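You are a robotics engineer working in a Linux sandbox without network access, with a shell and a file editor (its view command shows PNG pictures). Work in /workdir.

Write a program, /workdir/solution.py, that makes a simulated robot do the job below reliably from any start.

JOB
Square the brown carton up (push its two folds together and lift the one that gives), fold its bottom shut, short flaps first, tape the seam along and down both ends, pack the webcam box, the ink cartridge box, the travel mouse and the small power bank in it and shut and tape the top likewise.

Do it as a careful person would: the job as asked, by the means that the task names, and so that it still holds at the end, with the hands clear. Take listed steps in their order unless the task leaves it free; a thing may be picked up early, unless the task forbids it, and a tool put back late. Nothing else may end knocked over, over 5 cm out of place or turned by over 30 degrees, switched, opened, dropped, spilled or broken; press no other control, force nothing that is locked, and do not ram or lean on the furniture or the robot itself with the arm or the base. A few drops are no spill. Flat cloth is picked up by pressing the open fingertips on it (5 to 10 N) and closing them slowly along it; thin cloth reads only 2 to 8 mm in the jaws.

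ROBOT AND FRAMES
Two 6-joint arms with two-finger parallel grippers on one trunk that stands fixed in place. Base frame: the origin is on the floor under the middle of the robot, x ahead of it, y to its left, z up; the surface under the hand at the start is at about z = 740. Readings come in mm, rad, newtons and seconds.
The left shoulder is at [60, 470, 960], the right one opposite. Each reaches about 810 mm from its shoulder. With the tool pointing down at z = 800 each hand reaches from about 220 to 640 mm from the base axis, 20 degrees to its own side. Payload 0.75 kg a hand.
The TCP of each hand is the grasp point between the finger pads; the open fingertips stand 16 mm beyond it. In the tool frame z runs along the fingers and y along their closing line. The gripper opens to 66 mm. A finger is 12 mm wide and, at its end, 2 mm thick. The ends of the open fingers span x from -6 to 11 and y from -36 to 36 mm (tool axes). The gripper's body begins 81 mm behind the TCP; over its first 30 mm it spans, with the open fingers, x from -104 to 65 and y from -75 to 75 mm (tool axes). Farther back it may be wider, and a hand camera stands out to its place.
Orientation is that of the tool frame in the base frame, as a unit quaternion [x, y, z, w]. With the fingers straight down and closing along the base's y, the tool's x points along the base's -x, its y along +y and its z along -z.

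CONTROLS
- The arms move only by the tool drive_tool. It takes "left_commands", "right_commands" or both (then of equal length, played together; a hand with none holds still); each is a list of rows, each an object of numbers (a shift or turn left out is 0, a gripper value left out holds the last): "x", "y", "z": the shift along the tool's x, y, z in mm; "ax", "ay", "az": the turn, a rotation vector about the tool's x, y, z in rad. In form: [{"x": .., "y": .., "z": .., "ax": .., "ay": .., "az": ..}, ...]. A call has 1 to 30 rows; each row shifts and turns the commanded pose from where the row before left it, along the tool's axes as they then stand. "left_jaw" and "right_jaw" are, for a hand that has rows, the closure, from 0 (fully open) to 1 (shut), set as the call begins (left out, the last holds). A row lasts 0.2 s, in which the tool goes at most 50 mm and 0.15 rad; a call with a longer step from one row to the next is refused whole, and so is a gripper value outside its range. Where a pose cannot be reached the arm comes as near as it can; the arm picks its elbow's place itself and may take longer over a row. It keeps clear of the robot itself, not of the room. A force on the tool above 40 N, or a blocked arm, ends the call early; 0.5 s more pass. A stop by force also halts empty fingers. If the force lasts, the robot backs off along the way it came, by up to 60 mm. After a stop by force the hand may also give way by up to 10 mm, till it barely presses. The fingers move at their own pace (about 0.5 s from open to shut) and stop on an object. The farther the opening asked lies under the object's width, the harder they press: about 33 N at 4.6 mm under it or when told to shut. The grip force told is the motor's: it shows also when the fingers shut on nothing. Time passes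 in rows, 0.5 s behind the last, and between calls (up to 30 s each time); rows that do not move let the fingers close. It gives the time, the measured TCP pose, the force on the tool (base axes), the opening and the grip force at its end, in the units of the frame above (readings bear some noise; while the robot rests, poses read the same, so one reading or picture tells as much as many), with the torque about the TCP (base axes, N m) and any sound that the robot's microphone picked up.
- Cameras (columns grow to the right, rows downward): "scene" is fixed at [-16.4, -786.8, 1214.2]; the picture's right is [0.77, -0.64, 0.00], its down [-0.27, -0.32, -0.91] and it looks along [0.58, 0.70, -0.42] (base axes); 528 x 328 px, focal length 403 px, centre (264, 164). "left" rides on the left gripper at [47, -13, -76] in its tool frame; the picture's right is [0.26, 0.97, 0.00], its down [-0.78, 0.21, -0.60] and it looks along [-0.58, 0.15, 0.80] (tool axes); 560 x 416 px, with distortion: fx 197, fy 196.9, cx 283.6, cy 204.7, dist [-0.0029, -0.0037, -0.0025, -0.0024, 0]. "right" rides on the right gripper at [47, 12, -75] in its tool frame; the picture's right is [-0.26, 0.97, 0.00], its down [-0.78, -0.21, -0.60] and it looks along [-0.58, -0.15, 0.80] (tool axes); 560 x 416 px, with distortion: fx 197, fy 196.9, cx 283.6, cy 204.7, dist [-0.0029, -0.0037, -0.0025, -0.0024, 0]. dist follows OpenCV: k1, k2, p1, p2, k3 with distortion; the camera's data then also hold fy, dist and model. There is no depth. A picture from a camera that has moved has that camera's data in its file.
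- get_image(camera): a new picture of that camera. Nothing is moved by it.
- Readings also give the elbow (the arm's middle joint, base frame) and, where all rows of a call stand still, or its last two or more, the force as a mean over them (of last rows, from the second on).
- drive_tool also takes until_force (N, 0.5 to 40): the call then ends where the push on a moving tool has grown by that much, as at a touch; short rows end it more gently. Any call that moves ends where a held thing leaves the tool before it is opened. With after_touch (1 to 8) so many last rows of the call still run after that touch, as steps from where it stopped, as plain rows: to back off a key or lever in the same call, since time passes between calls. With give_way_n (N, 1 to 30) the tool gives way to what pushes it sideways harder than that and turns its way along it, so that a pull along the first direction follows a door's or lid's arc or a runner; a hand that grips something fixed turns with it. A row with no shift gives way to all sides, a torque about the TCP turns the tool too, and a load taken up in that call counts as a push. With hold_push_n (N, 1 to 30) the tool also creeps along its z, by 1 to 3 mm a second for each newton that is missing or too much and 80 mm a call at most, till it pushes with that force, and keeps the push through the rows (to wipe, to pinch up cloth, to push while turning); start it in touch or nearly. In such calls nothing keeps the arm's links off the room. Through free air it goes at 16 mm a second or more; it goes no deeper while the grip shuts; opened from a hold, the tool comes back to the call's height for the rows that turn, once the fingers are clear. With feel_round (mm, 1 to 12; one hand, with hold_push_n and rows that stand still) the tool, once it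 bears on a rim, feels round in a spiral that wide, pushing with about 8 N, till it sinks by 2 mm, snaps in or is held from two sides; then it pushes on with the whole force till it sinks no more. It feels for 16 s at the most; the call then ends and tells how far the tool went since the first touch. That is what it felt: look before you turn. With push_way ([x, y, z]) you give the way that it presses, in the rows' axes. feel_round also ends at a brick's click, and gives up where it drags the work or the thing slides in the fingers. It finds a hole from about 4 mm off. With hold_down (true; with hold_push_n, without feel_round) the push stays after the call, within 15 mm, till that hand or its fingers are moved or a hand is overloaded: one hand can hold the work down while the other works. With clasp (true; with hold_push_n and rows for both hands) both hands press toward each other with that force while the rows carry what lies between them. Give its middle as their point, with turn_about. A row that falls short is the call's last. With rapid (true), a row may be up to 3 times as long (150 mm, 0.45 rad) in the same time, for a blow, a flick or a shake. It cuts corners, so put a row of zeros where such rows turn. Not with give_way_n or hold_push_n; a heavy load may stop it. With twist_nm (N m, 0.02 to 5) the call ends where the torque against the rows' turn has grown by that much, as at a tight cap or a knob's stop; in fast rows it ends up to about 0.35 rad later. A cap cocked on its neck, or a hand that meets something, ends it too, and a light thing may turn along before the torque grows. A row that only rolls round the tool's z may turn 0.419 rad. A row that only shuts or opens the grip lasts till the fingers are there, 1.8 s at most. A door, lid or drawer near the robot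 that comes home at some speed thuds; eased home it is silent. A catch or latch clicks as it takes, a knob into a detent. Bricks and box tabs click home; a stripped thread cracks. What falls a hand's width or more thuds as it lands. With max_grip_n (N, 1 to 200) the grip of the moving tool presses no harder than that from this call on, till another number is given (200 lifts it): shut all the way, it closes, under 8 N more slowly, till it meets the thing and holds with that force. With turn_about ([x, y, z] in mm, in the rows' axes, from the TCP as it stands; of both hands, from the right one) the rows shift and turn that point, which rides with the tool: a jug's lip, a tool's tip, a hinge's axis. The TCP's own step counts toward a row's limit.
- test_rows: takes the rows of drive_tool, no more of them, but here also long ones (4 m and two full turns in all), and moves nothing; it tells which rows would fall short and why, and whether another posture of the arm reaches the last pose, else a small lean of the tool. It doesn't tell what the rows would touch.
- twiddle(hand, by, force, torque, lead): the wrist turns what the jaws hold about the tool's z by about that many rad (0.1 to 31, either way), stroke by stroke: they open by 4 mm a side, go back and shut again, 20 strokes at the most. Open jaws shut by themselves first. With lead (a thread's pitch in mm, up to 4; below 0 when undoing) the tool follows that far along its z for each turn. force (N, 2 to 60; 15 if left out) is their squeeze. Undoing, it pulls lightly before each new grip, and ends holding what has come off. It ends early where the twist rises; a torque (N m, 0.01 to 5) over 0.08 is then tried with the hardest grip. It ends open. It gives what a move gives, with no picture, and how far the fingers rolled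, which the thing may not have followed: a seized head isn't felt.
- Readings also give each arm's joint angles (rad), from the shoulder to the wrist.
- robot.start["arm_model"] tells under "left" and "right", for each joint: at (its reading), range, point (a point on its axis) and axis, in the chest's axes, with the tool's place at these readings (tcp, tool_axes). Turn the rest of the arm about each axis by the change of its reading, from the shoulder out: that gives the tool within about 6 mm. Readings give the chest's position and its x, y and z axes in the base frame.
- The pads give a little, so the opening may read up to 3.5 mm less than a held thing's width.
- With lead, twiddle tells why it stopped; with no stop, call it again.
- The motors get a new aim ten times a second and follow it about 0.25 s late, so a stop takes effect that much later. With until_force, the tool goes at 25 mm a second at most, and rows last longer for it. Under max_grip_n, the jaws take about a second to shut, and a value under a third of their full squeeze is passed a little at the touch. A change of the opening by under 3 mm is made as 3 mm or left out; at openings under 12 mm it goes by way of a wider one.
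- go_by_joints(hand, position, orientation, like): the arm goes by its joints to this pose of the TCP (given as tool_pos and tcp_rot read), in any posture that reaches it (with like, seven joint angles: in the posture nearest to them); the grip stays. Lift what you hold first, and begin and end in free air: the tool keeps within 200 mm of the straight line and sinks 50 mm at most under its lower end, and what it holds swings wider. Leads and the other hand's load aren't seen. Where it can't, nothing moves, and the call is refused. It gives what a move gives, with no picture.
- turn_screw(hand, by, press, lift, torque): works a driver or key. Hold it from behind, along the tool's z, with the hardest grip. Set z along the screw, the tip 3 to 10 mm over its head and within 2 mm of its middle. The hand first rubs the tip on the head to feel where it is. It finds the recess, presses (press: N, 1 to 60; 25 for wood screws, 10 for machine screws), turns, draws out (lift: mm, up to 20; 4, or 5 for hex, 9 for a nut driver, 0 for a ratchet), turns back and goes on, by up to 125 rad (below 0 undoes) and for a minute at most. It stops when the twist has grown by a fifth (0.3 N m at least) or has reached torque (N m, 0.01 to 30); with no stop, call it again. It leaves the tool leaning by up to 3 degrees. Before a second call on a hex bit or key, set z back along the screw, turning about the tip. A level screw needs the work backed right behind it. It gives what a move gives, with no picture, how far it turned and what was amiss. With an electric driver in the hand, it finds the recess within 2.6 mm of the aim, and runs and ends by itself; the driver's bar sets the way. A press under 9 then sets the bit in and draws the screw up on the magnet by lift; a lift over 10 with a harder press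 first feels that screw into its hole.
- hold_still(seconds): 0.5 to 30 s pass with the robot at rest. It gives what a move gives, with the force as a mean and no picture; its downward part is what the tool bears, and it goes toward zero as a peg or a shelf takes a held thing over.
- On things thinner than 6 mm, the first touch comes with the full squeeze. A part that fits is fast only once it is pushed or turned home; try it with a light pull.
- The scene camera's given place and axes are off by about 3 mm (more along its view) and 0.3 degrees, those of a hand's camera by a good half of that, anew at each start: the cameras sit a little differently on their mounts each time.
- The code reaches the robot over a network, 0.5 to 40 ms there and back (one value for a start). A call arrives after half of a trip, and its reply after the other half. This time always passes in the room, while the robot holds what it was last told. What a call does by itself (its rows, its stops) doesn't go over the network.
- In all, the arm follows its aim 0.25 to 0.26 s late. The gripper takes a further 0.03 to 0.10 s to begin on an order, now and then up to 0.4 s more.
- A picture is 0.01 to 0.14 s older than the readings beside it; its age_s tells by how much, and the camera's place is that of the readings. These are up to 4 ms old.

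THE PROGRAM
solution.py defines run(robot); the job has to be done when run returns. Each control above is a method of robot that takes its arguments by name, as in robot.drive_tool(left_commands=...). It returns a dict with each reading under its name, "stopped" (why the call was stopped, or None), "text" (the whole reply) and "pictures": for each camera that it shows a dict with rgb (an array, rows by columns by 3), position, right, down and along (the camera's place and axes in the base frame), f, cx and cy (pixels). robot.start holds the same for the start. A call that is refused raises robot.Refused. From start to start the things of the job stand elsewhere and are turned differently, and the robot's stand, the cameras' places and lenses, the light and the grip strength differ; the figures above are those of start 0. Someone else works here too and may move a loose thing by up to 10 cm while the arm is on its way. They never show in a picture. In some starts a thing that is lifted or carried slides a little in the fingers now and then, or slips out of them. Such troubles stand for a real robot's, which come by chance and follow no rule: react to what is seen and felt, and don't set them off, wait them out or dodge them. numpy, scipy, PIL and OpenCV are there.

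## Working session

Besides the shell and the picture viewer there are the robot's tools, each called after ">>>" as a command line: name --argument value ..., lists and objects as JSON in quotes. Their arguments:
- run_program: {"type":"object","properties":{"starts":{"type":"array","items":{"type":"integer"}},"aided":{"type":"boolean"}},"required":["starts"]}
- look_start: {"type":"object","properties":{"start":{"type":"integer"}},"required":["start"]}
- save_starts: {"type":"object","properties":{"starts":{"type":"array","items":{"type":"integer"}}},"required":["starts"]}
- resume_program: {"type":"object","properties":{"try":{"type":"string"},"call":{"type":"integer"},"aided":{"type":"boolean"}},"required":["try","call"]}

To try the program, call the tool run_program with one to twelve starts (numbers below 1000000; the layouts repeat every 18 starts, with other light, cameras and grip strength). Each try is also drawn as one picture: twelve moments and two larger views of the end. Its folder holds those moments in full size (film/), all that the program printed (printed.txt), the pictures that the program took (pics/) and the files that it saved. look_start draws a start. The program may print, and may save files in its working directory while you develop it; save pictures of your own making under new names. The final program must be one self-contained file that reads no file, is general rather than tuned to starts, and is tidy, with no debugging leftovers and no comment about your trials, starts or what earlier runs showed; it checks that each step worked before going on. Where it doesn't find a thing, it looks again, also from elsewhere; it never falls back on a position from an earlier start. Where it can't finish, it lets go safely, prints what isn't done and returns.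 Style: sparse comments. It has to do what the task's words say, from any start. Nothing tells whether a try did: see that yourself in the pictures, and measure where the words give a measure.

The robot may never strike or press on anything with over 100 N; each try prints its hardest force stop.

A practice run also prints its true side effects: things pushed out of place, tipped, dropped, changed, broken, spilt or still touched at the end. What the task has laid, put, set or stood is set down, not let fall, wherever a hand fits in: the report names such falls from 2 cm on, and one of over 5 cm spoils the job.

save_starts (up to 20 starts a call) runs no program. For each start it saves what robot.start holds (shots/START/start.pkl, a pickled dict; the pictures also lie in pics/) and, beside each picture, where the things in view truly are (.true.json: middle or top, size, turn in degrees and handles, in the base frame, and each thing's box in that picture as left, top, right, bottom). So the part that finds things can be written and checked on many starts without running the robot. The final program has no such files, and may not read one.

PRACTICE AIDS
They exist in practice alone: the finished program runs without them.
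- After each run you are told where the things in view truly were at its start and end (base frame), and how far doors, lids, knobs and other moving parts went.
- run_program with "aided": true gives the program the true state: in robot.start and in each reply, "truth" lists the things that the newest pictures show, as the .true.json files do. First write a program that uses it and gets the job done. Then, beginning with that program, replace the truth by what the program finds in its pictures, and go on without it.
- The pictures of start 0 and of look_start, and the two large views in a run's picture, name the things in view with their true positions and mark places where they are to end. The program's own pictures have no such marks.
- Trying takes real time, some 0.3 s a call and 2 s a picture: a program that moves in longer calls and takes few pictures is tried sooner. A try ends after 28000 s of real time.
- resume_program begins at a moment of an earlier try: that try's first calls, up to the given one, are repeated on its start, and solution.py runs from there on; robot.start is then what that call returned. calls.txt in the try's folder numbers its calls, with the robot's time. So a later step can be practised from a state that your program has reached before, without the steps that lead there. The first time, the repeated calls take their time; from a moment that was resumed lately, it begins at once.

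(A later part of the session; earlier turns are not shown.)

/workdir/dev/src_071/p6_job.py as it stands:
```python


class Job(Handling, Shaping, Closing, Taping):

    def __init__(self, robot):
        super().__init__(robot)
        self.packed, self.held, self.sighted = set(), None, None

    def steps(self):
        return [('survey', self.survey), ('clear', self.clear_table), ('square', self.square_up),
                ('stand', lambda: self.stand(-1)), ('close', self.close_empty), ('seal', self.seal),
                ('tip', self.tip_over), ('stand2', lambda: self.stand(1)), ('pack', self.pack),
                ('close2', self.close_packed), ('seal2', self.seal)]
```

```bash
cd /workdir; cat src/p6_job.py src/dev.py src/mk.py; cat dev/s.sh dev/l.sh
```

```text
class Job(Handling, Shaping, Closing, Taping):
    """Each step looks first and acts only if its work is not done; it returns True once it sees that it is."""

    TRIES = 7

    def steps(self):
        return [('finding the things', self.survey),
                ('clearing room for the carton', self.clear_table),
                ('squaring the carton up', self.square_up),
                ('standing it bottom up', lambda: self.stand_up(False)),
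                ('shutting and taping its bottom', self.shut),
                ('laying it on its side', self.lay_down),
                ('standing it on its bottom', lambda: self.stand_up(True)),
                ('packing it', self.pack),
                ('shutting and taping its top', self.shut),
                ('putting the tape gun back', self.tidy_gun)]

    def shut(self):
        self.see_upper_end()
        if min(self.carton.upper[2:]) > 78 and self.is_taped():
            return True
        self.close()
        self.seal()

    def withdraw(self, hand):
        pose = self.body.pose(hand)
        back, height = -30 * pose[1][:, 2], 1020 - pose[0][2]
        if hand == 'right' and self.held:
            x, y, z = self.roller()
            back = 30 * np.sign(x) * self.carton.pose[1][:, 0] * (z < 5 and abs(y) < 110)
            height = 90 - z
        if height > 10:
            inward = 0.3 * height * toward(self.body.arms[hand].radial(pose[0]) + 180)
            self.body.go(step=20, rest=1, **{hand: [moved(pose, back), moved(pose, back + 0.7 * height * EZ),
                                                    moved(pose, back + height * EZ + inward)]})

    def back_off(self):
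        """Gets the hands clear, and lays down what they hold."""
        body = self.body
        if self.held and body.opening('right') < 10:
            self.held, body.load['right'] = None, np.zeros((0, 3))
        if not self.carried and 1.5 < body.opening('left') < 10:
            body.grip('left', 40)
        if not self.held and body.opening('right') > 1.5:
            body.grip('right', 66)
        for hand in HANDS[::-1] if self.held else HANDS:
            with suppress(Setback):
                self.withdraw(hand)
        if self.carried:
            self.put_down()
        if self.held:
            self.return_gun()

    def recover(self, trouble):
        print('Setback:', trouble)
        for _ in range(3):
            with suppress(Setback, self.body.robot.Refused):
                return self.back_off()

    def complete(self, step):
        for _ in range(self.TRIES):
            try:
                if step():
                    return True
            except (Setback, self.body.robot.Refused) as trouble:
                self.recover(trouble)
        return False

    def run(self):
        steps = self.steps()
        while steps and self.complete(steps[0][1]):
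            del steps[0]
        self.recover('the job is given up') if steps else None
        print('Not done: ' + ', '.join(name for name, _ in steps) if steps else 'The job is done.')


import pickle, time, zlib, base64, traceback, io
class Pk(pickle.Pickler):
    def persistent_id(s,o): return (type(o).__name__,o.__dict__) if type(o).__name__ in('Arm','Carton','Item') else None
class Unpk(pickle.Unpickler):
    def persistent_load(s,p): o=object.__new__(globals()[p[0]]);o.__dict__.update(p[1]);return o
def dumps(o): f=io.BytesIO();Pk(f).dump(o);return f.getvalue()
def loads(b): return Unpk(io.BytesIO(b)).load()
np.set_printoptions(precision=1, suppress=True, linewidth=220)
def log(*a):
    with open('log.txt','a') as f: print(*a,file=f)
class Spy:
    def __init__(s,r,n=0): s.r=r;s.start=r.start;s.n=s.n0=n;s.T={};s.shots=[];s.last={k:v for k,v in r.start.items() if k not in('pictures','truth')};s.note(r.start)
    def note(s,r):
        for t in r.get('truth') or []: s.T[t['name'].replace('brown carton ','')]=dict(t,n=s.n)
    def fresh(s): return {k:v for k,v in s.T.items() if v['n']>s.n0}
    def __getattr__(s,k):
        if k=='Refused': return s.r.Refused
        def call(**kw):
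            s.n+=1;r=getattr(s.r,k)(**kw)
            if k=='get_image':
                s.note(r);p=dict(r['pictures'][kw['camera']]);del p['rgb']
                s.shots.append(dict(n=s.n,n0=s.n0,camera=kw['camera'],pic=p,reply=s.last,T=s.fresh(),tag=TAG[0]))
            else:
                s.n0=s.n;s.last={k:v for k,v in r.items() if k not in('pictures','truth')}
                ex=[l for l in r['text'].split('\n') if 'stopped in' in l or 'out of reach' in l or 'heard' in l or 'left the' in l]
                if [e for e in ex if e.replace(',rip','')!='heard: rip'] or r['stopped']: log('   !!',s.n,r['clock'],(r['stopped'] or '')[:90],[e[:100] for e in ex if 'stopped in' not in e])
            return r
        return call
TAG=['']
def true_carton(T,guess):
    sh=T.get('right wall',T.get('left wall',{'now':guess.shear}))['now'];s=75*cos(sh);h=75*sin(sh)
    M={'front':(-s,h+1.5,50.5),'back':(s,-h-1.5,50.5),'left':(-111.5,0,47),'right':(111.5,0,47)};P=[];Q=[];A=[]
    for n,m in M.items():
        for e,k in(('top',1),('bottom',-1)):
            t=T.get('%s %s flap'%(n,e))
            if t: P.append(vec(*m)*(1,1,k));Q.append(t['pivot']);A.append(t['now'])
    if len(P)<3: return None
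    P=np.array(P);Q=np.array(Q);R=Rotation.align_vectors(Q-Q.mean(0),P-P.mean(0))[0].as_matrix();C=Q.mean(0)-R@P.mean(0)
    S=max((np.diag(vec(*d)) for d in((1,1,1),(-1,-1,1),(1,-1,-1),(-1,1,-1))),key=lambda S:np.trace(guess.pose[1].T@R@S))
    up,lo=list(guess.upper),list(guess.lower)
    for p,a in zip(P@S,A):
        i=(0 if p[0]<0 else 1) if abs(p[0])>100 else (2 if p[1]>0 else 3)
        (up if p[2]>0 else lo)[i]=a
    return Carton((C,R@S),sh if S[2,2]>0 else 180-sh,tuple(up),tuple(lo))
def show(c): return 'none' if c is None else '%s yaw %.1f tilt %.0f sh %.0f up %s lo %s'%(c.pose[0],c.yaw,min(np.degrees(np.arccos(np.clip(np.abs(c.pose[1][2]),0,1)))),c.shear,np.round(c.upper).astype(int).tolist(),np.round(c.lower).astype(int).tolist())
def true_roller(T,hand):
    g=T.get('blue tape gun')
    if not g: return None
    h=vec(*g['handles'][0]);d=unit(vec(*g['centre'])-h);v0=-hand[1][:,1]
    p=unit(v0-d*(v0@d));k=np.arctan2(17.5,95.25);u=d*np.cos(k)-p*np.sin(k);v=p*np.cos(k)+d*np.sin(k)
    return h,np.c_[u,v,np.cross(u,v)]
_fit=fit;QUAL=[0]
def fit(*a,**k):
    r=_fit(*a,**k);QUAL[0]=r[1];return r
class Dev(Job):
    OVERRIDE=False;depth=0
    def say(s,*a): r=s.body.robot;log('  %d %.0fs'%(r.n,r.last['clock']),*a)
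    def mark(s,what,**k):
        r=s.body.robot;s.marks.append(dict(n=r.n,n0=r.n0,what=what,tag=TAG[0],carton=s.carton,**k))
    def checked(s,what,f,views,*a,**k):
        if s.depth: return f(views,*a,**k)
        s.depth=1;err=None;t=time.process_time();s.mark(what,args=a,kw=k)
        try: out=f(views,*a,**k)
        except Setback as e: err=e
        finally: s.depth=0
        c=s.carton;tr=true_carton(s.body.robot.fresh(),c)
        s.say(what,'q %.2f cpu %.1f'%(QUAL[0],time.process_time()-t),err or '',show(c))
        if tr:
            d=c.pose[0]-tr.pose[0];dy=wrap(c.yaw-tr.yaw);fl=max([abs(c.upper[i]-tr.upper[i]) for i in a[0]]) if what=='flaps' else 0
            bad=err or norm(d[:2])>10 or abs(dy)>4 or fl>10 or (what=='shear' and abs(c.shear-tr.shear)>6)
            log('        BAD err',d,'%.1f'%dy,'true',show(tr)) if bad else log('            err',d[:2],'%.1f'%dy,*(('sh %.0f'%tr.shear,np.round(tr.upper)) if what!='locate' else ()))
            if bad and s.OVERRIDE and norm(turn_between(tr.pose[1],rot(EZ,tr.yaw-c.yaw)@c.pose[1]))<12:
                s.carton=replace(tr,pose=(tr.pose[0],rot(EZ,tr.yaw-c.yaw)@c.pose[1]),upper=tr.upper if what=='flaps' else c.upper,lower=c.lower)
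                return {'locate':s.carton,'shear':tr.shear}.get(what) or min(tr.upper[i] for i in a[0])
        if err: raise err
        return out
    def locate(s,*a,**k): return s.checked('locate',super().locate,*a,**k)
    def see_shear(s,*a,**k): return s.checked('shear',super().see_shear,*a,**k)
    def see_flaps(s,*a,**k): return s.checked('flaps',super().see_flaps,*a,**k)
    def peek(s,what):
        s.body.robot.get_image(camera='scene');s.say(what,'true',show(true_carton(s.body.robot.fresh(),s.carton)),'F',s.body.reply['left_force'],s.body.reply['right_force'])
    def see_item(s,name,views,reach):
        s.mark('item',item=s.items[name],reach=reach);t=time.process_time();it=super().see_item(name,views,reach);tr=s.body.robot.fresh().get(name)
        s.say('item',name[:6],reach,'cpu %.1f'%(time.process_time()-t),it and (it.pose[0][:2].round().tolist(),round(heading(it.pose[1][:,0]))),
              tr and it and ('err',(it.pose[0]-tr['centre'])[:2].round().tolist(),round(wrap(heading(it.pose[1][:,0])-tr['yaw']-90*(tr['size'][0]<tr['size'][1]),180)),tr['tilt']) or tr and tr['centre'])
        return it
    def still_there(s,item,views):
        s.mark('still',item=item);ok=super().still_there(item,views);tr=s.body.robot.fresh().get(item.name)
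        s.say('still',ok,'q %.2f'%QUAL[0],tr and (item.pose[0]-tr['centre'])[:2]);return ok
    def is_packed(s,name):
        ok=super().is_packed(name);s.mark('packed',item=s.items[name]);T=s.body.robot.fresh();t=T.get(name);c=true_carton(T,s.carton) or s.carton
        s.say('packed',name[:6],ok,t and ((placed(vec(*t['centre']),inverse(c.pose))+50.5*EZ).round().tolist(),t['tilt']));return True
    def tape_cover(s,views):
        s.mark('tape');r=super().tape_cover(views);s.say('tape',r);return r
    def see_gun(s):
        super().see_gun();t=s.body.robot.fresh().get('blue tape gun');s.say('gun at',s.gun[0][:2],round(heading(s.gun[1][:,0])),'true',t and t['handles'][0])
    def gunerr(s):
        h=s.body.pose('right');g=true_roller(s.body.robot.fresh(),h)
        if g:
            c=true_carton(s.body.robot.fresh(),s.carton) or s.carton;X,Y,_=c.pose[1].T;u=g[1][:,0];t=joined(inverse(h),g)
            log('        err true',placed(placed(ROLLER,g),inverse(c.pose)).round()-50*EZ,'box',(s.carton.pose[0]-c.pose[0])[:2].round(),round(s.carton.yaw-c.yaw,1))
            return t
    def see_gun_in_hand(s,views,pivots=False):
        s.mark('gun',held=s.held,pivots=pivots);h=super().see_gun_in_hand(views,pivots);g=joined(s.body.pose('right'),h);X,Y,_=s.carton.pose[1].T;u=g[1][:,0]
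        s.say('gun q %.2f'%QUAL[0],'seen',s.roller(h),'model',s.roller(),'piv %.0f/%.0f'%(s.pivot_of(s.held),s.pivot_of(h)),'lean %.0f side %.0f'%(np.degrees(np.arctan2(u@X,-u[2])),np.degrees(np.arcsin(u@Y))),'op %.0f'%s.body.opening('right'));s.gunerr()
        return h
    def roll(s,*a,**k):
        r=super().roll(*a,**k);s.say('roll',[np.round(x).tolist() for x in a[-1]],r,s.roller(),'op %.0f'%s.body.opening('right'),'F',vec(*s.body.reply['right_force']).round())
        return r
    def miss(s,hand,flap,along,angle,out):
        r=super().miss(hand,flap,along,angle,out);b=s.body
        if PEEK:
            if b.robot.n==b.robot.n0: b.robot.get_image(camera='scene')
            c=true_carton(b.robot.fresh(),s.carton)
            if c:
                d=placed(vec(*TIP),b.pose(hand))-c.on_flap(flap,0,0,along)
                t='%s%d %.0f>%.0f m%.0f,%.0f r%.0f'%(hand[0],flap,angle,c.upper[flap],r@s.carton.flap_way(flap,angle+90),r@s.carton.flap_way(flap,angle),d@c.flap_way(flap,c.upper[flap]))
                if s.bn==b.robot.n: open('log.txt','a').write('        err '+t+'\n')
                else: log('   b',b.robot.n,'box',((c.pose[0]-s.carton.pose[0])@s.carton.pose[1])[:2].round().astype(int),'%.0f sh%.0f'%(c.yaw-s.carton.yaw,c.shear),t)
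                s.bn=b.robot.n
        return r
    bn=0
    def checkpoint(j,n,nxt):
        r=j.body.robot;TAG[0]=n;log('==',n,'call',r.n,'clock',r.last['clock'],'real %.0f'%(time.time()-j.t0))
        if n in j.saved: return
        j.saved.add(n)
        open('ck_%s.txt'%n,'wb').write(base64.b64encode(zlib.compress(dumps(dict(n=r.n,next=nxt,job={k:v for k,v in j.__dict__.items() if k not in('body','left','right','marks','plan','OVERRIDE','saved','t0','last','leans','fails')},body={k:v for k,v in j.body.__dict__.items() if k not in('robot','reply')})))))
        j.dump()
        if n==j.last: raise StopIteration
    def dump(j):
        b=j.body;r=b.robot
        open('data.pkl','wb').write(dumps(dict(shots=r.shots,T=r.T,start=r.last,marks=j.marks,gains=b.gains,cal=[(a.offsets,a.mount) for a in b.arms.values()]+[b.scene_mount])))
    def seal(j):
        n='seal2' if j.carton.lower[0] else 'seal';j.checkpoint(n,n);super().seal()
    def recover(j,trouble):
        tb=traceback.extract_tb(trouble.__traceback__) if isinstance(trouble,Exception) else []
        j.say('SETBACK',str(trouble)[:80],'@',' '.join('%s:%d'%(f.name,f.lineno) for f in tb if f.name not in('complete','play','go','checked','roll'))[-110:])
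        j.body.look(*CAMERAS);j.carton and log('    true',show(true_carton(j.body.robot.fresh(),j.carton)))
        j.fails+=1
        if j.fails>MAXFAIL: raise StopIteration
        super().recover(trouble)
PEEK=True;MAXFAIL=4
NAMES='survey clear square stand close tip stand2 pack close2 tidy'.split()
def devrun(robot,resume=None,first=None,last=None,override=False):
    st=loads(zlib.decompress(base64.b64decode(resume))) if resume and robot.start['clock']>1 else None
    r=Spy(robot,st['n'] if st else 0);j=Dev(r);j.OVERRIDE=override;j.marks=[];b=j.body;j.saved=set();j.t0=time.time();j.last=last;j.fails=0
    if st:
        j.__dict__.update(st['job']);b.__dict__.update(st['body']);j.left,j.right=b.arms.values();first=first or st['next']
        if first in('tip','stand2','pack','close2','seal2'): j.gun_home=j.gun_home or j.gun
    else: first='survey'
    try:
        if first.startswith('seal'):
            j.carton=replace(j.carton,shear=90);first=first.replace('seal','close')
            try: j.seal()
            except Setback as e: j.recover(e)
            j.saved.add(first)
        for n,(_,f) in list(zip(NAMES,j.steps()))[NAMES.index(first):]:
            j.checkpoint(n,n)
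            if not j.complete(f): log('GAVE UP',n);break
        else: log('DONE',show(true_carton(r.T,j.carton)))
    except StopIteration: pass
    except Exception:
        log('FAILED',TAG[0],traceback.format_exc()[-700:])
    log('end call',r.n,'clock',r.last['clock'],'real %.0f'%(time.time()-j.t0));j.dump()
"""python src/mk.py [RUN:STEP ...] [first=STEP] [last=STEP] [ov] [x=extra.py]"""
import sys,glob,subprocess
a=[x.split(':') for x in sys.argv[1:] if ':' in x];k=dict(x.split('=') for x in sys.argv[1:] if '=' in x);ck={}
for run,step in a:
    d=glob.glob('/workdir/runs/%s'%run)[0];l=[l.split() for l in open(d+'/log.txt') if l.startswith('== '+step+' ')][-1]
    ck[float(l[5])]=open(d+'/ck_%s.txt'%step).read();print(run,step,'call',l[3])
open('/workdir/src/e.py','w').write('def run(robot):\n    ck=%r\n    devrun(robot,ck and ck[min(ck,key=lambda t:abs(t-robot.start["clock"]))],%r,%r,%r)\n'%(ck,k.get('first'),k.get('last'),'ov' in sys.argv))
subprocess.run([sys.executable,'/workdir/src/build.py','dev.py']+([k['x']] if 'x' in k else [])+['e.py'],check=True)
#!/bin/bash
for f in /workdir/runs/$1*/log.txt; do echo "#### $(basename $(dirname $f))"; grep -E '^==|SETBACK|BAD|!!|FAILED|DONE|GAVE|^end|Error|packed|tape ' $f | sed 's/ cpu [0-9.]*//; s/ tilt 0//; s/ lo \[.*//; s/  */ /g; s/, /,/g; s/ clock [0-9.]*//; s/ real [0-9]*//' | awk '/^==/{printf " [%s %s]",$2,$4;next}{printf "\n%s",substr($0,1,170)}'; echo; done
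#!/bin/bash
# l.sh RUN [from-step]
for f in /workdir/runs/$1*/log.txt; do echo "#### $f"; awk -v s="$2" 's==""||f||$0~"^== "s" "{f=1;print}' $f | grep -v '^  File\|^    [~^]\|^    [a-z]\|^ *[~^]*$' | sed 's/ cpu [0-9.]*//; s/ tilt 0//; s/ lo \[0, 0, 0, 0\]//; s/  */ /g; s/, /,/g' | awk '/^ err/{printf " %s",$0;next}{printf "\n%s",$0}' | cut -c1-210; echo; done
```

```bash
cd /workdir; ls runs | tail -14; ls runs/075_start41* ; dev/l.sh 075_start41 seal | grep -v '^ b ' | awk '/^== seal/{f=1} /^== tip/{f=0} f' | head -90
```

```text
072_start26
072_start32
072_start35
073_start32
074_start32
075_start36
075_start38
075_start39
075_start41
075_start43
075_start45
075_start47
075_start49
076_start43
calls.txt
ck_clear.txt
ck_close.txt
ck_close2.txt
ck_pack.txt
ck_seal.txt
ck_seal2.txt
ck_square.txt
ck_stand.txt
ck_stand2.txt
ck_survey.txt
ck_tidy.txt
ck_tip.txt
data.pkl
film
film.png
log.txt
pics
printed.txt
solution.py
== seal call 265 clock 357.7 real 678
 269 362s gun at [ 343.7 -544.4] 25 true [345.0,-544.0,769.0]
 282 388s locate q 0.53 [383.3 -83.1 866.4] yaw -33.2 sh 92 up [90,90,90,90]  err [ 0.8 -5. ] -1.8
 284 388s gun q 0.50 seen [113. -3.6 57.3] model [113.6 -3. 59. ] piv 51/51 lean 3 side 0 op 22  err true [118. -11. 55.] box [ 1. -5.] -1.8
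 289 393s gun q 0.42 seen [150.6 -1.9 9. ] model [150. -0.8 9.1] piv 51/51 lean -4 side -1 op 22  err true [155. -10. 6.] box [ 0. -5.] -1.8
 293 400s roll [124,-22,-4,[-8,0]] True [ 98.6 3.6 -25.6] op 23 F [ 2. -4. -10.]
 294 401s roll [124,-4.0,-4,[-8,0]] False [98.2 1.8 -4.6] op 23 F [ -1. -5. -10.]
 299 405s gun q 0.49 seen [107.7 14.8 30.1] model [104.1 -1. 37.6] piv 51/55 lean 1 side 7 op 22  err true [111. 8. 27.] box [ 0. -4.] -1.9
 302 409s roll [90,12,-1,[0,-15]] True [103.5 7.2 13.2] op 22 F [ 8. 3. 16.]
 !! 303 410.8 ['heard: rip,rip']
 303 411s roll [25,12,0,[0,-15]] True [38.1 3.5 12.8] op 22 F [ 8. 3. 14.]
 306 415s gun q 0.42 seen [21.8 -2.4 16. ] model [36.9 3.7 12.8] piv 55/53 lean -2 side 1 op 22  err true [32. -9. 12.] box [ 0. -5.] -1.5
 307 417s roll [-32.0,12,0,[0,-15]] True [-19.8 1.6 12.5] op 22 F [ 6. 3. 14.]
 309 417s gun q 0.39 seen [-35.4 -3. 15.1] model [-19.7 1.3 12.5] piv 53/52 lean -3 side 1 op 22  err true [-25. -8. 12.] box [ 0. -5.] -1.5
 310 420s roll [-81.0,12,0,[0,-15]] True [-68.2 1.9 12. ] op 22 F [ 6. 4. 16.]
 312 420s gun q 0.43 seen [-83.3 -0.1 15.1] model [-68.1 2.3 12. ] piv 52/52 lean -2 side 2 op 22  err true [-75. -7. 12.] box [ 0. -5.] -1.3
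 313 422s roll [-102.0,12,0,[0,-15]] True [-89.2 1.1 12.2] op 22 F [ 5. 4. 15.]
 321 434s gun q 0.30 seen [-156. 6.2 -16. ] model [-147.2 2. -9.2] piv 52/53 lean 78 side 1 op 22  err true [-145. 2. -18.] box [ 0. -4.] -1.2
 324 438s roll [-124,-18,82,[12,0]] True [-122.4 1.3 -12.3] op 24 F [-15. 23. -8.]
 325 440s roll [-124,-44,82,[12,0]] True [-120.6 2.1 -21.9] op 24 F [-10. 6. 1.]
 327 440s gun q 0.36 seen [-134.8 -13.3 -41.5] model [-127.1 1.7 -21.9] piv 53/48 lean 76 side -4 op 24  err true [-125. -16. -46.] box [ 0. -6.] -1.4
 328 442s roll [-124,-70,82,[14,0]] False [-116.2 -3.7 -60.8] op 26 F [-16. 19. -10.]
 !! 329 446.0 ['heard: snap']
 343 476s shear q 0.44 [389.2 -75.6 866.4] yaw -30.0 sh 93 up [90,90,90,90]  err [-2.5 -0.6] -0.4 sh 92 [90. 90. 90. 90.]
 343 476s flaps q 0.45 [388.6 -75. 866.4] yaw -29.1 sh 93 up [118,6,76,102]
 BAD err [-3.1 0. 0. ] 0.5 true [391.7 -75. 866.4] yaw -29.6 sh 92 up [90,90,90,90] lo [0,0,2,-1]
 347 482s tape [1]
== seal2 call 621 clock 823.6 real 1452
 625 828s gun at [ 350.4 -539.2] 24 true [352.0,-538.0,769.0]
 639 855s locate q 0.62 [372.7 -23.7 792.5] yaw -34.1 sh 88 up [90,90,88,88] lo [90,90,90,90]  err [-2.7 0.3] -1.1
 641 855s gun q 0.52 seen [119.8 -16.8 62.7] model [117. -7.6 58.8] piv 51/48 lean 4 side -3 op 22  err true [114. -16. 60.] box [-3. 0.] -1.1
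 646 860s gun q 0.40 seen [143.6 0.2 7.2] model [148.1 0.2 6.9] piv 48/49 lean -10 side -0 op 22  err true [145. -3. 4.] box [-3. 0.] -1.3
 648 865s roll [124,-22,-8,[-8,0]] True [ 96.3 -4. -35.6] op 24 F [ 7. -3. -11.]
 649 866s roll [124,6.0,-8,[-8,0]] False [94.7 -0.1 -8.5] op 25 F [ 8. -3. -11.]
 !! 653 871.0 ['heard: snap']
 655 871s gun q 0.44 seen [96.3 -4.2 32.4] model [100.8 -0.5 36.7] piv 49/48 lean -4 side 2 op 22  err true [104. -8. 31.] box [-3. 0.] -1.8
 659 876s roll [90,12,-1,[0,-15]] True [100.7 0.2 12.7] op 22 F [3. 2. 7.]
 660 878s roll [25,12,0,[0,-15]] True [40.6 3.9 12.1] op 22 F [6. 4. 7.]
 663 882s gun q 0.35 seen [ 47.6 -20.3 13. ] model [39.4 4.8 12.1] piv 48/41 lean 4 side -6 op 22  err true [45. -4. 12.] box [-2. -1.] -1.2
 !! 664 885.1 ['heard: rip,rip']
 664 885s roll [-50.0,12,0,[0,-15]] True [-34.2 0.1 11.6] op 22 F [6. 6. 7.]
 666 885s gun q 0.37 seen [-28.8 -6.7 11.5] model [-34.2 0.1 11.6] piv 41/39 lean 4 side -0 op 22  err true [-30. -2. 12.] box [-2. -1.] -1.2
 667 888s roll [-106.0,12,0,[0,-15]] True [-91.3 -2.6 12. ] op 22 F [-1. -5. 4.]
 669 888s gun q 0.48 seen [-86.3 -3.9 12. ] model [-90.6 -2.7 12. ] piv 39/38 lean 4 side 1 op 22  err true [-86. 2. 13.] box [-3. -0.] -1.0
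 670 889s roll [-124.0,12,0,[0,-15]] True [-106. -1.3 11.8] op 22 F [ 0. -8. 3.]
 677 899s gun q 0.29 seen [-153.6 17.1 8.8] model [-148. 2.6 -5.2] piv 38/43 lean 70 side 4 op 22  err true [-148. 9. 0.] box [-3. -1.] -1.3
 680 904s roll [-124,-18,66,[12,0]] False [-90. 1.5 -9.3] op 27 F [-8. 20. -8.]
 681 905s roll [-124,-44,66,[12,0]] False [-83.4 2.6 -26.3] op 28 F [-7. 17. -6.]
 683 905s SETBACK the tape gun is not seen in the hand @ shut:1762 seal:1951 seal:1717 tape_near_end:1676 sight:1574 see_gun_in_hand:1921 see_gun_in_hand:1555
 !! 689 917.0 ['heard: snap']
 700 939s flaps q 0.50 [371.7 -21.3 792.5] yaw -32.3 sh 88 up [83,48,76,76] lo [90,90,90,90]
 BAD err [-4.1 1.7 0.2] 0.2 true [375.7 -23. 792.3] yaw -32.5 sh 88 up [90,90,90,90] lo [90,90,90,90]
 704 944s tape [1]
== tidy call 708 clock 947.0 real 1695
 712 950s gun at [ 343.6 -541.8] 24 true [346.0,-541.0,769.0]
DONE [375.1 -22.5 792.5] yaw -32.7 sh 88 up [90,90,90,90] lo [90,90,90,90]
end call 712 clock 950.3 real 1701
```

```bash
cd /workdir; cat dev/faces.py dev/off.py; cat dev/dry2.py
```

```text
exec(open('/workdir/dev/off.py').read())
"faces.py RUN[:n,n] ...  unfolded far wall/top/near wall from each view at tape marks (or at calls n)"
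def faces(c):
    y=np.arange(-80,81,1.)
    g=lambda P:placed(P,c.pose)+50.5*EZ
    far=np.array([[(113,b,z) for z in np.arange(-101,0,1.)] for b in y]);top=np.array([[(x,b,3) for x in np.arange(112,-112,-1.)] for b in y]);near=np.array([[(-113,b,z) for z in np.arange(0,-101,-1.)] for b in y])
    return [(g(P),c.pose[1]@n) for P,n in((far,EX),(top,EZ),(near,-EX))]
def strip(v,c):
    out=[]
    for P,n in faces(c):
        ok=unit(v.position-P[80,50])@n>0.08
        out.append(v.read(v.rgb,P)*ok*(0.5+0.5*v.read(v.clear,P))[...,None])
    return np.clip(255*(np.concatenate(out,axis=1)*v.gain/200)**0.7,0,255).astype(np.uint8)
if __name__=='__main__':
  ims=[]
  for a in sys.argv[1:]:
    run=a.split(':')[0];M=load(run,0,0)[0].marks
    for n in (map(int,a.split(':')[1].split(',')) if ':' in a else [m['n'] for m in M if m['what']=='tape']):
        m=min(M,key=lambda m:abs(m['n']-n));b,V,T=load(run,n-2,n)
        ims+=[label(strip(v,m['carton']),'%s %d %s'%(run[-2:],v.n,v.camera[0])) for v in V]
  tile(ims,3)
import glob,pickle,sys,time,os
for f in sorted(glob.glob('/workdir/src/p[0-9]*.py')): exec(compile(open(f).read(),f,'exec'))
exec(compile(open('/workdir/src/dev.py').read(),'dev.py','exec'))
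log=print
class FakeRobot:
    def __init__(s,start): s.start=start
def mkbody(d):
    b=Body(FakeRobot(d['start']))
    for a,(o,m) in zip(b.arms.values(),d['cal']): a.offsets,a.mount=o,m
    b.scene_mount=d['cal'][2]
    return b
def mkview(b,s):
    b.reply=s['reply'];p=dict(s['pic']);p['rgb']=cv2.imdecode(p['rgb'],1) if 'rgb' in p else cv2.imread(s['file'])[...,::-1].copy();v=View(b,s['camera'],p);v.T=s['T'];v.n=s['n'];v.n0=s.get('n0');v.tag=s['tag'];return v
def load(run,lo=0,hi=9999,tag=None):
    f=glob.glob('/workdir/runs/%s/data.pkl'%run)[0];d=loads(open(f,'rb').read());b=mkbody(d);b.dir=os.path.dirname(f);b.marks=d.get('marks');b.gains=d.get('gains',b.gains)
    F=sorted(glob.glob(b.dir+'/pics/*.png'),key=lambda f:int(os.path.basename(f).split('_')[0]))
    for s,f in zip(d['shots'][::-1],F[::-1]): s['file']=f
    return b,[mkview(b,s) for s in d['shots'] if lo<=s['n']<=hi and tag in(None,s['tag'])],d['T']
def tile(ims,cols,out='/workdir/v/a.png',scale=1):
    if scale!=1: ims=[cv2.resize(i,None,fx=scale,fy=scale,interpolation=cv2.INTER_AREA if scale<1 else cv2.INTER_CUBIC) for i in ims]
    h=max(i.shape[0] for i in ims); w=max(i.shape[1] for i in ims)
    M=np.zeros((h*((len(ims)+cols-1)//cols),w*min(cols,len(ims)),3),np.uint8)
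    for k,i in enumerate(ims): M[k//cols*h:k//cols*h+i.shape[0],k%cols*w:k%cols*w+i.shape[1]]=i
    cv2.imwrite(out,M[...,::-1])
def line(im,v,P,col=(255,255,0),closed=True,S=1):
    p=v.project(np.asarray(P,float))
    if (p>-9000).all(): cv2.polylines(im,[(((p+.5)*S-.5)*16).round().astype(np.int32)],closed,col,1,cv2.LINE_AA,4)
def drawbox(im,v,t,col=(255,255,0),S=1):
    h=vec(*t['size'])/2;R=rot(EZ,t['yaw']);c=vec(*t['centre'])
    for z in(-1,1): line(im,v,c+vec((-1,-1,z),(1,-1,z),(1,1,z),(-1,1,z))*h@R.T,col,S=S)

def overlay(v,lumps,pose,col=(255,255,0),im=None,screens=()):
    im=v.rgb.copy() if im is None else im
    for p in v.project(trace(v,lumps,pose,screens)[0]).round().astype(int): im[p[1],p[0]]=col
    return im
def label(im,t): im=im.copy();cv2.putText(im,str(t),(4,14),0,.5,(255,255,0),1,cv2.LINE_AA);return im
def marks(run,what):
    b,V,T=load(run)
    for m in b.marks:
        if m['what'] in what.split():
            W=[v for v in V if m['n0']<v.n<=m['n']]
            if W: yield b,m,W,W[-1].T
def true_item(T,item):
    t=T.get(item.name)
    return t and replace(item,pose=(vec(*t['centre'][:2],740),rot(EZ,t['yaw']+90*(t['size'][0]<t['size'][1]))))
exec(open('/workdir/dev/off.py').read())
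import traceback
class Kin:
    def __init__(s,start):
        s.start=dict(start);s.r=dict(start);s.arms={h:Arm(h) for h in HANDS};s.Q={h:[] for h in HANDS};s.t=0;s.job=None;s.gap=999
    def drive_tool(s,**kw):
        r=dict(s.r,stopped=None,text='heard: rip');P={}
        for h in HANDS:
            p=vec(*r[h+'_tool_pos']),Rotation.from_quat(r[h+'_tcp_rot']).as_matrix();P[h]=[p]
            for row in kw.get(h+'_commands',[]):
                d=vec(*row.values());assert norm(d[:3])<=50 and norm(d[3:])<=.15,d
                p=p[0]+p[1]@d[:3],p[1]@rot(np.degrees(d[3:]));q=s.arms[h].solve(p);s.Q[h].append(np.r_[q,s.arms[h].stretch(p),placed(HAND_POINTS,p)[:,2].min()-740]);P[h].append(p)
            r[h+'_tool_pos']=p[0];r[h+'_tcp_rot']=Rotation.from_matrix(p[1]).as_quat();r[h+'_joint angles']=np.radians(np.insert(s.arms[h].solve(p),2,0))
            if h+'_jaw' in kw: r[h+'_opening']=max(66*(1-kw[h+'_jaw']),s.w if h=='left' else 19)
        n=max(map(len,P.values()));s.t+=.5+.2*(n-1)
        for i in range(0,n,2):
            a,b=(placed(HAND_POINTS[::4],P[h][min(i,len(P[h])-1)]) for h in HANDS)
            if norm(a.mean(0)-b.mean(0))<330: s.gap=min(s.gap,np.linalg.norm(a[:,None]-b[None],axis=2).min())
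        s.r=r;return r
    def hold_still(s,seconds): s.t+=seconds;return s.r
    def report(s,tag):
        o=[]
        for h,Q in s.Q.items():
            if Q: Q=np.array(Q);o.append('%s q2<%.0f q3<%.0f q4 %.0f..%.0f q5>%.0f q6 %.0f..%.0f str %.0f low %.0f jump %.0f'%(h[0],Q[:,1].max(),Q[:,2].max(),Q[:,3].min(),Q[:,3].max(),Q[:,4].min(),Q[:,5].min(),Q[:,5].max(),Q[:,6].max(),Q[:,7].min(),np.abs(np.diff(Q[:,:6],axis=0)).max() if len(Q)>1 else 0))
        print('%-17s t%4.0f gap %3.0f'%(tag,s.t,s.gap),' | '.join(o));s.Q={h:[] for h in HANDS};s.gap=999
class Dry(Job):
    def locate(s,views,*g,**k):
        s.carton=g[0] if g else s.carton;return s.carton
    def see_shear(s,views,shears): return s.carton.shear
    def see_flaps(s,views,idx,angles=0): return min(s.carton.upper[i] for i in idx)
    def see_item(s,name,views,reach): s.body.robot.w=s.items[name].size[1];return s.items[name]
    def see_gun_in_hand(s,*a): return s.held
    def follow(s,*a): pass
    def lag(s,*a): return 0
    def still_there(s,*a): return True
    def is_packed(s,n): s.travel(left=s.left.gaze(s.carton.rim(0, 0, -10), 330, 14));return True
    def tape_cover(s,v): s.body.robot.report(' check');return [1]*3
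    def pop(s,lean):
        Job.pop(s,lean);s.carton=s.carton.sheared(10);return True
    def raise_walls(s):
        s.see_shear=lambda *a:85;Job.raise_walls(s);s.carton=s.carton.sheared(85)
def mk(st,verbose):
    f='/workdir/v/stock%d.pkl'%st
    b,V,T=load('05[67]_start%d'%st) if not os.path.exists(f) else (None,)*3
    if b:
        j=Job(FakeRobot(b.reply));j.body=b;j.take_stock(V);pickle.dump(({k:v for k,v in j.__dict__.items() if k not in('body','left','right')},b.reply),open(f,'wb'))
    d,rep=pickle.load(open(f,'rb'));k=Kin(rep);k.w=0;j=Dry(k);j.__dict__.update(d);j.packed=set();j.body.look=lambda *c:[None];j.body.SAG=np.zeros(3)
    for n in verbose:
        def wrapf(f,n=n):
            def g(*a,**kw):
                k.report('  ..') if any(k.Q.values()) and 0 else None
                r=f(*a,**kw);k.report(' '+n);return r
            return g
        setattr(j,n,wrapf(getattr(j,n)))
    return j,k
if 'LIB' not in globals():
    upto=sys.argv[1]
    for st in map(int,sys.argv[2:]):
        j,k=mk(st,'drag pop slide stow fold_short_flaps fold_long_flaps take_gun tape_far_end tape_top tape_near_end'.split() if upto=='tidy' else ['drag']);print('start',st)
        find_gun=lambda *a:j.gun
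        fit=lambda v,l,p,*a:(p,1)
        Carton.evidence=lambda s,*a:s.shear
        for n,(_,f) in list(zip(NAMES,j.steps()))[1:]:
            try: any(f() for _ in range(3)) or print('NOT DONE')
            except Exception as e: print(n,'FAILED',traceback.format_exc()[-600:]);break
            k.report(n)
            if n=='clear': print('    ',[(i.name[:3],i.pose[0][:2].round().tolist(),round(heading(i.pose[1][:,0]))) for i in j.items.values()])
            if n==upto: break
```

```bash
cd /workdir; cat src/x2.py; cat runs/076_start43/log.txt | head -30; for s in 36 38 43 45 49; do dev/l.sh 075_start$s seal | grep -v '^ b ' | awk '/^== seal/{f=1} /^== tip/{f=0} f' | grep -E '^==|roll \[(-?124)|snap|SETB' | cut -c1-120; done
```

```text
def devrun(robot,*a):
    j=Job(robot);b=j.body;j.carton=Carton.standing((375,-60),-28,True)
    def test(**poses):
        rows={}
        for h,ps in poses.items():
            tr=[b.aim[h]]+ps
            rows[h+'_commands']=[dict(zip(('x','y','z','ax','ay','az'),map(float,np.r_[p[1].T@(q[0]-p[0]),np.radians(p[1].T@turn_between(p[1],q[1]))]))) for p,q in zip(tr,tr[1:])]
        return robot.test_rows(**rows)['text']
    b.travel(left=(vec(400,400,1050),tool(0,10)),right=(vec(300,-300,1050),tool(20,10)))
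    for x,y in((0,0),(100,0),(150,0),(190,0),(100,-200),(-100,-100)):
        t=test(right=[(vec(200,-150,1000),tool(60,10)),(vec(x,y,950),tool(90,10))]+[(vec(x,y,z),tool(90,10)) for z in range(900,700,-10)])
        log(x,y,t[:500])
    for piv in(35,50):
      j.held=j.in_hand(piv)
      for y in(-20,-60):
        for lean in(82,76):
            j.carton=Carton.standing((375,y),-30,True)
            ps=[j.roller_at(0,100,0),j.roller_at(-134,60,30),j.roller_at(-146,40,60)]+[j.roller_at(-124,z,lean,(12,0)) for z in range(20,-81,-10)]
            log(piv,y,lean,ps[-1][0],j.right.solve(ps[-1]),round(j.right.stretch(ps[-1])),test(right=ps)[:400])
0 0 right hand would fall short: row 9, 10, 11, 12, 13, 14, 15, 16, 17, 18, 19, 20, 21, 22 (row 9: the arm would meet the robot's body; short by 8.0 mm and 0.0 rad; no clear posture reaches the last pose from here)
100 0 right hand would fall short: row 9, 10, 11, 12, 13, 14, 15, 16, 17, 18, 19, 20, 21, 22 (row 9: the arm would meet the robot's body; short by 6.0 mm and 0.0 rad; no clear posture reaches the last pose from here)
150 0 right hand would fall short: row 9, 10, 11, 12, 13, 14, 15, 16, 17, 18, 19, 20, 21, 22 (row 9: the arm would meet the robot's body; short by 5.0 mm and 0.0 rad; no clear posture reaches the last pose from here)
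190 0 right hand would fall short: row 9, 10, 11, 12, 13, 14, 15, 16, 17, 18, 19, 20, 21, 22 (row 9: the arm would meet the robot's body; short by 4.0 mm and 0.0 rad; no clear posture reaches the last pose from here)
100 -200 right hand would fall short: row 9, 10, 11, 12, 13, 14, 15, 16, 17, 18, 19, 20, 21, 22 (row 9: the arm would meet the robot's body; short by 9.0 mm and 0.0 rad; no clear posture reaches the last pose from here)
-100 -100 right hand would fall short: row 9, 10, 11, 12, 13, 14, 15, 16, 17, 18, 19, 20, 21, 22 (row 9: the arm would meet the robot's body; short by 10.0 mm and 0.0 rad; no clear posture reaches the last pose from here)
35 -20 82 [155.7 125.9 817.9] [ 99.8  67.1  61.8 -93.2  78.6  41.2] 548 right hand would fall short: row 7, 8, 9, 10, 11, 12, 13, 14 (row 7: the arm would meet the robot's body; short by 6.0 mm and 0.0 rad; no clear posture reaches the last pose from here)
35 -20 76 [161.8 121.7 838.7] [ 99.1  61.2  67.3 -91.5  75.7  44.2] 535 right hand would fall short: row 10, 11, 12, 13, 14 (row 10: the arm would meet the robot's body; short by 11.0 mm and 0.0 rad; no clear posture reaches the last pose from here)
35 -60 82 [148.6  85.6 817.9] [101.4  60.7  76.6 -93.8  80.1  49.7] 510 right hand would fall short: row 7, 8, 9, 10, 11, 12, 13, 14 (row 7: the arm would meet the robot's body; short by 6.0 mm and 0.0 rad; no clear posture reaches the last pose from here)
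35 -60 76 [154.6  81.5 838.5] [100.6  55.1  81.2 -92.4  76.9  52.1] 496 right hand would fall short: row 10, 11, 12, 13, 14 (row 10: the arm would meet the robot's body; short by 12.0 mm and 0.0 rad; no clear posture reaches the last pose from here)
50 -20 82 [154.9 127.8 819.9] [100.1  81.4  29.4 -83.3  91.8  23. ] 598 right hand would fall short: row 8, 9, 10, 11, 12, 13, 14 (row 8: the arm would meet the robot's body; short by 12.0 mm and 0.0 rad; no clear posture reaches the last pose from here)
50 -20 76 [161.1 123.3 840.6] [ 99.4  72.1  41.6 -79.8  88.6  28.7] 585 right hand would fall short: row 10, 11, 12, 13, 14 (row 10: the arm would meet the robot's body; short by 6.0 mm and 0.0 rad; no clear posture reaches the last pose from here)
50 -60 82 [147.5  87.3 819.1] [101.6  69.   56.1 -82.1  91.   37.2] 560 right hand would fall short: row 7, 8, 9, 10, 11, 12, 13, 14 (row 7: the arm would meet the robot's body; short by 4.0 mm and 0.0 rad; no clear posture reaches the last pose from here)
50 -60 76 [153.8  83.  840. ] [100.9  62.3  62.6 -79.4  87.6  39.9] 546 right hand would fall short: row 10, 11, 12, 13, 14 (row 10: the arm would meet the robot's body; short by 8.0 mm and 0.0 rad; no clear posture reaches the last pose from here)
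== seal call 267 clock 349.7 real 701
 297 394s roll [124,-22,-8,[-8,0]] False [103.4 -6.7 -37.7] op 24 F [ 6. -4. -12.]
 298 396s roll [124,8.0,-8,[-8,0]] True [101.8 -1.1 -6.7] op 24 F [ 5. -5. -11.]
 329 434s roll [-124,-18,82,[12,0]] True [-76.7 -3.6 -1.1] op 22 F [-2. 13. -8.]
 330 436s roll [-124,-44,82,[12,0]] True [-73.2 -2.3 -13.6] op 22 F [-2. 11. -3.]
 333 437s roll [-124,-70,82,[14,0]] False [-70.9 -0.9 -29. ] op 23 F [-3. 3. 6.]
 !! 336 445.2 ['heard: snap']
== seal2 call 635 clock 826.0 real 1550
 !! 668 873.8 ['heard: rip,snap,rip']
 668 874s SETBACK the tape has torn @ shut:1762 seal:1951 seal:1715 tape_far_end:1634
 !! 672 877.0 ['heard: snap']
== seal2 call 727 clock 949.4 real 1795
 !! 757 994.4 ['heard: rip,snap,rip,snap,rip']
 757 994s SETBACK the tape has torn @ shut:1762 seal:1951 seal:1715 tape_far_end:1634
 !! 761 997.6 ['heard: snap']
== seal2 call 815 clock 1068.2 real 2034
 !! 845 1113.4 ['heard: rip,snap,rip']
 845 1113s SETBACK the tape has torn @ shut:1762 seal:1951 seal:1715 tape_far_end:1634
 !! 849 1116.7 ['heard: snap']
== seal2 call 903 clock 1187.3 real 2248
 934 1234s roll [124,-22,-8,[-8,0]] True [ 97.2 -4.8 -38.5] op 25 F [ 6. -4. -12.]
 !! 935 1235.0 ['heard: snap,rip']
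 935 1235s SETBACK the tape has torn @ shut:1762 seal:1951 seal:1715 tape_far_end:1635
 !! 941 1244.4 ['heard: snap']
== seal2 call 998 clock 1312.6 real 2471
 !! 1028 1358.0 ['heard: rip,snap,rip']
 1028 1358s SETBACK the tape has torn @ shut:1762 seal:1951 seal:1715 tape_far_end:1634
== seal call 261 clock 369.4 real 716
 291 415s roll [124,-22,-8,[-8,0]] True [ 96.4 -0.3 -22.7] op 23 F [ 6. -4. -11.]
 292 416s roll [124,-7.0,-8,[-8,0]] True [96.4 -0.2 -9.3] op 23 F [ 6. -3. -11.]
 323 455s roll [-124,-18,82,[12,0]] True [-116.7 1.8 -15.4] op 22 F [-14. 19. -9.]
 324 457s roll [-124,-44,82,[12,0]] True [-112.2 1.8 -32.8] op 23 F [-8. 2. 0.]
 327 459s roll [-124,-65.0,82,[14,0]] False [-111.5 0.1 -53.3] op 24 F [-12. 10. -4.]
 !! 328 462.9 ['heard: snap']
== seal2 call 584 clock 798.3 real 1487
 !! 612 842.0 ['heard: rip,snap,rip']
 612 842s SETBACK the tape has torn @ shut:1762 seal:1951 seal:1715 tape_far_end:1634
 !! 616 845.3 ['heard: snap']
== seal2 call 672 clock 919.2 real 1733
 701 963s roll [124,-22,-8,[-8,0]] True [ 98.3 -9.6 -40.4] op 24 F [ 7. -4. -12.]
 !! 702 964.8 ['heard: snap,rip']
 702 965s SETBACK the tape has torn @ shut:1762 seal:1951 seal:1715 tape_far_end:1635
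 !! 708 974.2 ['heard: snap']
== seal2 call 761 clock 1040.3 real 1969
 !! 787 1081.9 ['heard: rip,rip,snap,rip']
 787 1082s SETBACK the tape has torn @ shut:1762 seal:1951 seal:1715 tape_far_end:1634
 !! 791 1085.2 ['heard: snap']
== seal2 call 845 clock 1157.0 real 2186
 873 1201s roll [124,-22,-8,[-8,0]] True [ 93.3 -7.3 -40.1] op 24 F [ 6. -3. -13.]
 !! 874 1202.4 ['heard: snap,rip']
 874 1202s SETBACK the tape has torn @ shut:1762 seal:1951 seal:1715 tape_far_end:1635
 !! 880 1211.9 ['heard: snap']
== seal2 call 944 clock 1294.3 real 2413
 !! 972 1338.3 ['heard: rip,snap,rip']
 972 1338s SETBACK the tape has torn @ shut:1762 seal:1951 seal:1715 tape_far_end:1634
== seal call 265 clock 361.8 real 672
 291 402s roll [124,-22,-8,[-8,0]] True [100.3 -0.1 -19.6] op 25 F [ 9. -4. -10.]
 292 403s roll [124,-10.0,-8,[-8,0]] True [100.2 -0.6 -9.6] op 25 F [ 7. -4. -11.]
 322 441s roll [-124,-18,82,[12,0]] True [-113.6 2.6 -16.9] op 22 F [-13. 17. -10.]
 323 442s roll [-124,-44,82,[12,0]] True [-110.7 2.7 -30.3] op 23 F [-9. 5. -0.]
 326 444s roll [-124,-70,82,[14,0]] True [-109.7 -1.3 -57.9] op 25 F [-14. 16. -6.]
 !! 327 447.9 ['heard: snap']
== seal2 call 620 clock 827.8 real 1428
 647 870s roll [124,-22,-8,[-8,0]] True [ 90.5 -4.9 -39.5] op 25 F [ 8. -2. -11.]
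 !! 648 871.0 ['heard: snap,rip']
 648 871s SETBACK the tape has torn @ shut:1762 seal:1951 seal:1715 tape_far_end:1635
 !! 654 880.6 ['heard: snap']
== seal2 call 706 clock 942.4 real 1648
 733 984s roll [124,-22,-8,[-8,0]] True [ 93. -5.6 -40. ] op 25 F [ 6. -2. -12.]
 !! 734 985.0 ['heard: snap,rip']
 734 985s SETBACK the tape has torn @ shut:1762 seal:1951 seal:1715 tape_far_end:1635
 !! 740 994.7 ['heard: snap']
== seal2 call 791 clock 1055.2 real 1860
 816 1094s roll [124,-22,-8,[-8,0]] True [ 97.1 -6.1 -39.3] op 25 F [ 7. -3. -12.]
 817 1096s roll [124,9.0,-8,[-8,0]] False [95.5 -1.8 -8.3] op 26 F [ 10. -3. -12.]
 !! 820 1099.5 ['heard: snap']
 !! 839 1124.3 ['heard: snap']
 847 1133s SETBACK a pose was out of reach @ shut:1762 seal:1951 seal:1717 tape_near_end:1674 hover:1616
== seal call 290 clock 383.5 real 716
 318 426s roll [124,-22,-8,[-8,0]] True [ 97.5 0.4 -24.7] op 24 F [ 8. -3. -11.]
 319 427s roll [124,-5.0,-8,[-8,0]] False [97.3 -0. -6.5] op 24 F [ 5. -4. -12.]
 348 463s roll [-124,-18,82,[12,0]] True [-112.2 2.4 -10.1] op 24 F [-11. 17. -9.]
 349 464s roll [-124,-44,82,[12,0]] False [-110.4 3.6 -24. ] op 24 F [-9. 6. 1.]
 !! 352 468.8 ['heard: snap']
== seal2 call 614 clock 797.0 real 1417
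 642 840s roll [124,-22,-8,[-8,0]] True [ 98.7 -0.5 -32.4] op 24 F [ 6. -2. -12.]
 !! 643 841.4 ['heard: snap,rip']
 643 841s SETBACK the tape has torn @ shut:1762 seal:1951 seal:1715 tape_far_end:1635
 !! 649 850.5 ['heard: snap']
== seal2 call 702 clock 915.7 real 1645
 !! 732 960.1 ['heard: rip,snap,rip']
 732 960s SETBACK the tape has torn @ shut:1762 seal:1951 seal:1715 tape_far_end:1634
 !! 736 963.3 ['heard: snap']
== seal2 call 791 clock 1033.9 real 1862
 !! 822 1079.0 ['heard: rip,rip,snap,rip']
 822 1079s SETBACK the tape has torn @ shut:1762 seal:1951 seal:1715 tape_far_end:1634
 !! 826 1082.2 ['heard: snap']
== seal2 call 893 clock 1170.8 real 2100
 !! 924 1216.0 ['heard: rip,snap,rip,snap,rip']
 924 1216s SETBACK the tape has torn @ shut:1762 seal:1951 seal:1715 tape_far_end:1634
 !! 928 1219.0 ['heard: snap']
== seal2 call 984 clock 1291.3 real 2299
 !! 1014 1335.8 ['heard: rip,snap,rip']
 1014 1336s SETBACK the tape has torn @ shut:1762 seal:1951 seal:1715 tape_far_end:1634
== seal call 244 clock 302.3 real 624
 273 346s roll [124,-22,-8,[-8,0]] True [ 98.1 -0.8 -22.4] op 23 F [ 8. -2. -10.]
 274 347s roll [124,-8.0,-8,[-8,0]] True [97.6 0.5 -9. ] op 23 F [ 7. -2. -12.]
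 305 386s roll [-124,-18,82,[12,0]] True [-109.8 1.2 -20.6] op 22 F [-13. 16. -10.]
 306 387s roll [-124,-44,82,[12,0]] True [-108.5 0.9 -35.1] op 22 F [-10. 3. 1.]
 309 389s roll [-124,-69.0,82,[14,0]] False [-105.8 1.7 -59.9] op 23 F [-12. 7. -2.]
 !! 310 393.4 ['heard: snap']
== seal2 call 578 clock 724.6 real 1337
 !! 604 766.0 ['heard: rip,snap,rip']
 604 766s SETBACK the tape has torn @ shut:1762 seal:1951 seal:1715 tape_far_end:1634
 !! 608 769.2 ['heard: snap']
== seal2 call 662 clock 840.1 real 1566
 !! 690 882.8 ['heard: rip,snap,rip']
 690 883s SETBACK the tape has torn @ shut:1762 seal:1951 seal:1715 tape_far_end:1634
 !! 694 885.9 ['heard: snap']
== seal2 call 748 clock 956.3 real 1784
 !! 773 996.3 ['heard: rip,snap,rip']
 773 996s SETBACK the tape has torn @ shut:1762 seal:1951 seal:1715 tape_far_end:1634
 !! 777 999.4 ['heard: snap']
== seal2 call 830 clock 1069.7 real 1994
 854 1108s roll [124,-22,-8,[-8,0]] True [ 96.5 -8.1 -41. ] op 24 F [ 7. -3. -12.]
 !! 855 1109.7 ['heard: snap,rip']
 855 1110s SETBACK the tape has torn @ shut:1762 seal:1951 seal:1715 tape_far_end:1635
 !! 861 1119.0 ['heard: snap']
== seal2 call 916 clock 1183.8 real 2189
 !! 944 1226.5 ['heard: rip,snap,rip']
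 944 1226s SETBACK the tape has torn @ shut:1762 seal:1951 seal:1715 tape_far_end:1634
```

```bash
cd /workdir; export OMP_NUM_THREADS=1 OPENBLAS_NUM_THREADS=1; python dev/faces.py 075_start36 075_start38 075_start41 075_start43 075_start45 075_start49 && python -c "
import cv2;print(cv2.imread('/workdir/v/a.png').shape)"
```

```text
(1127, 1278, 3)
```

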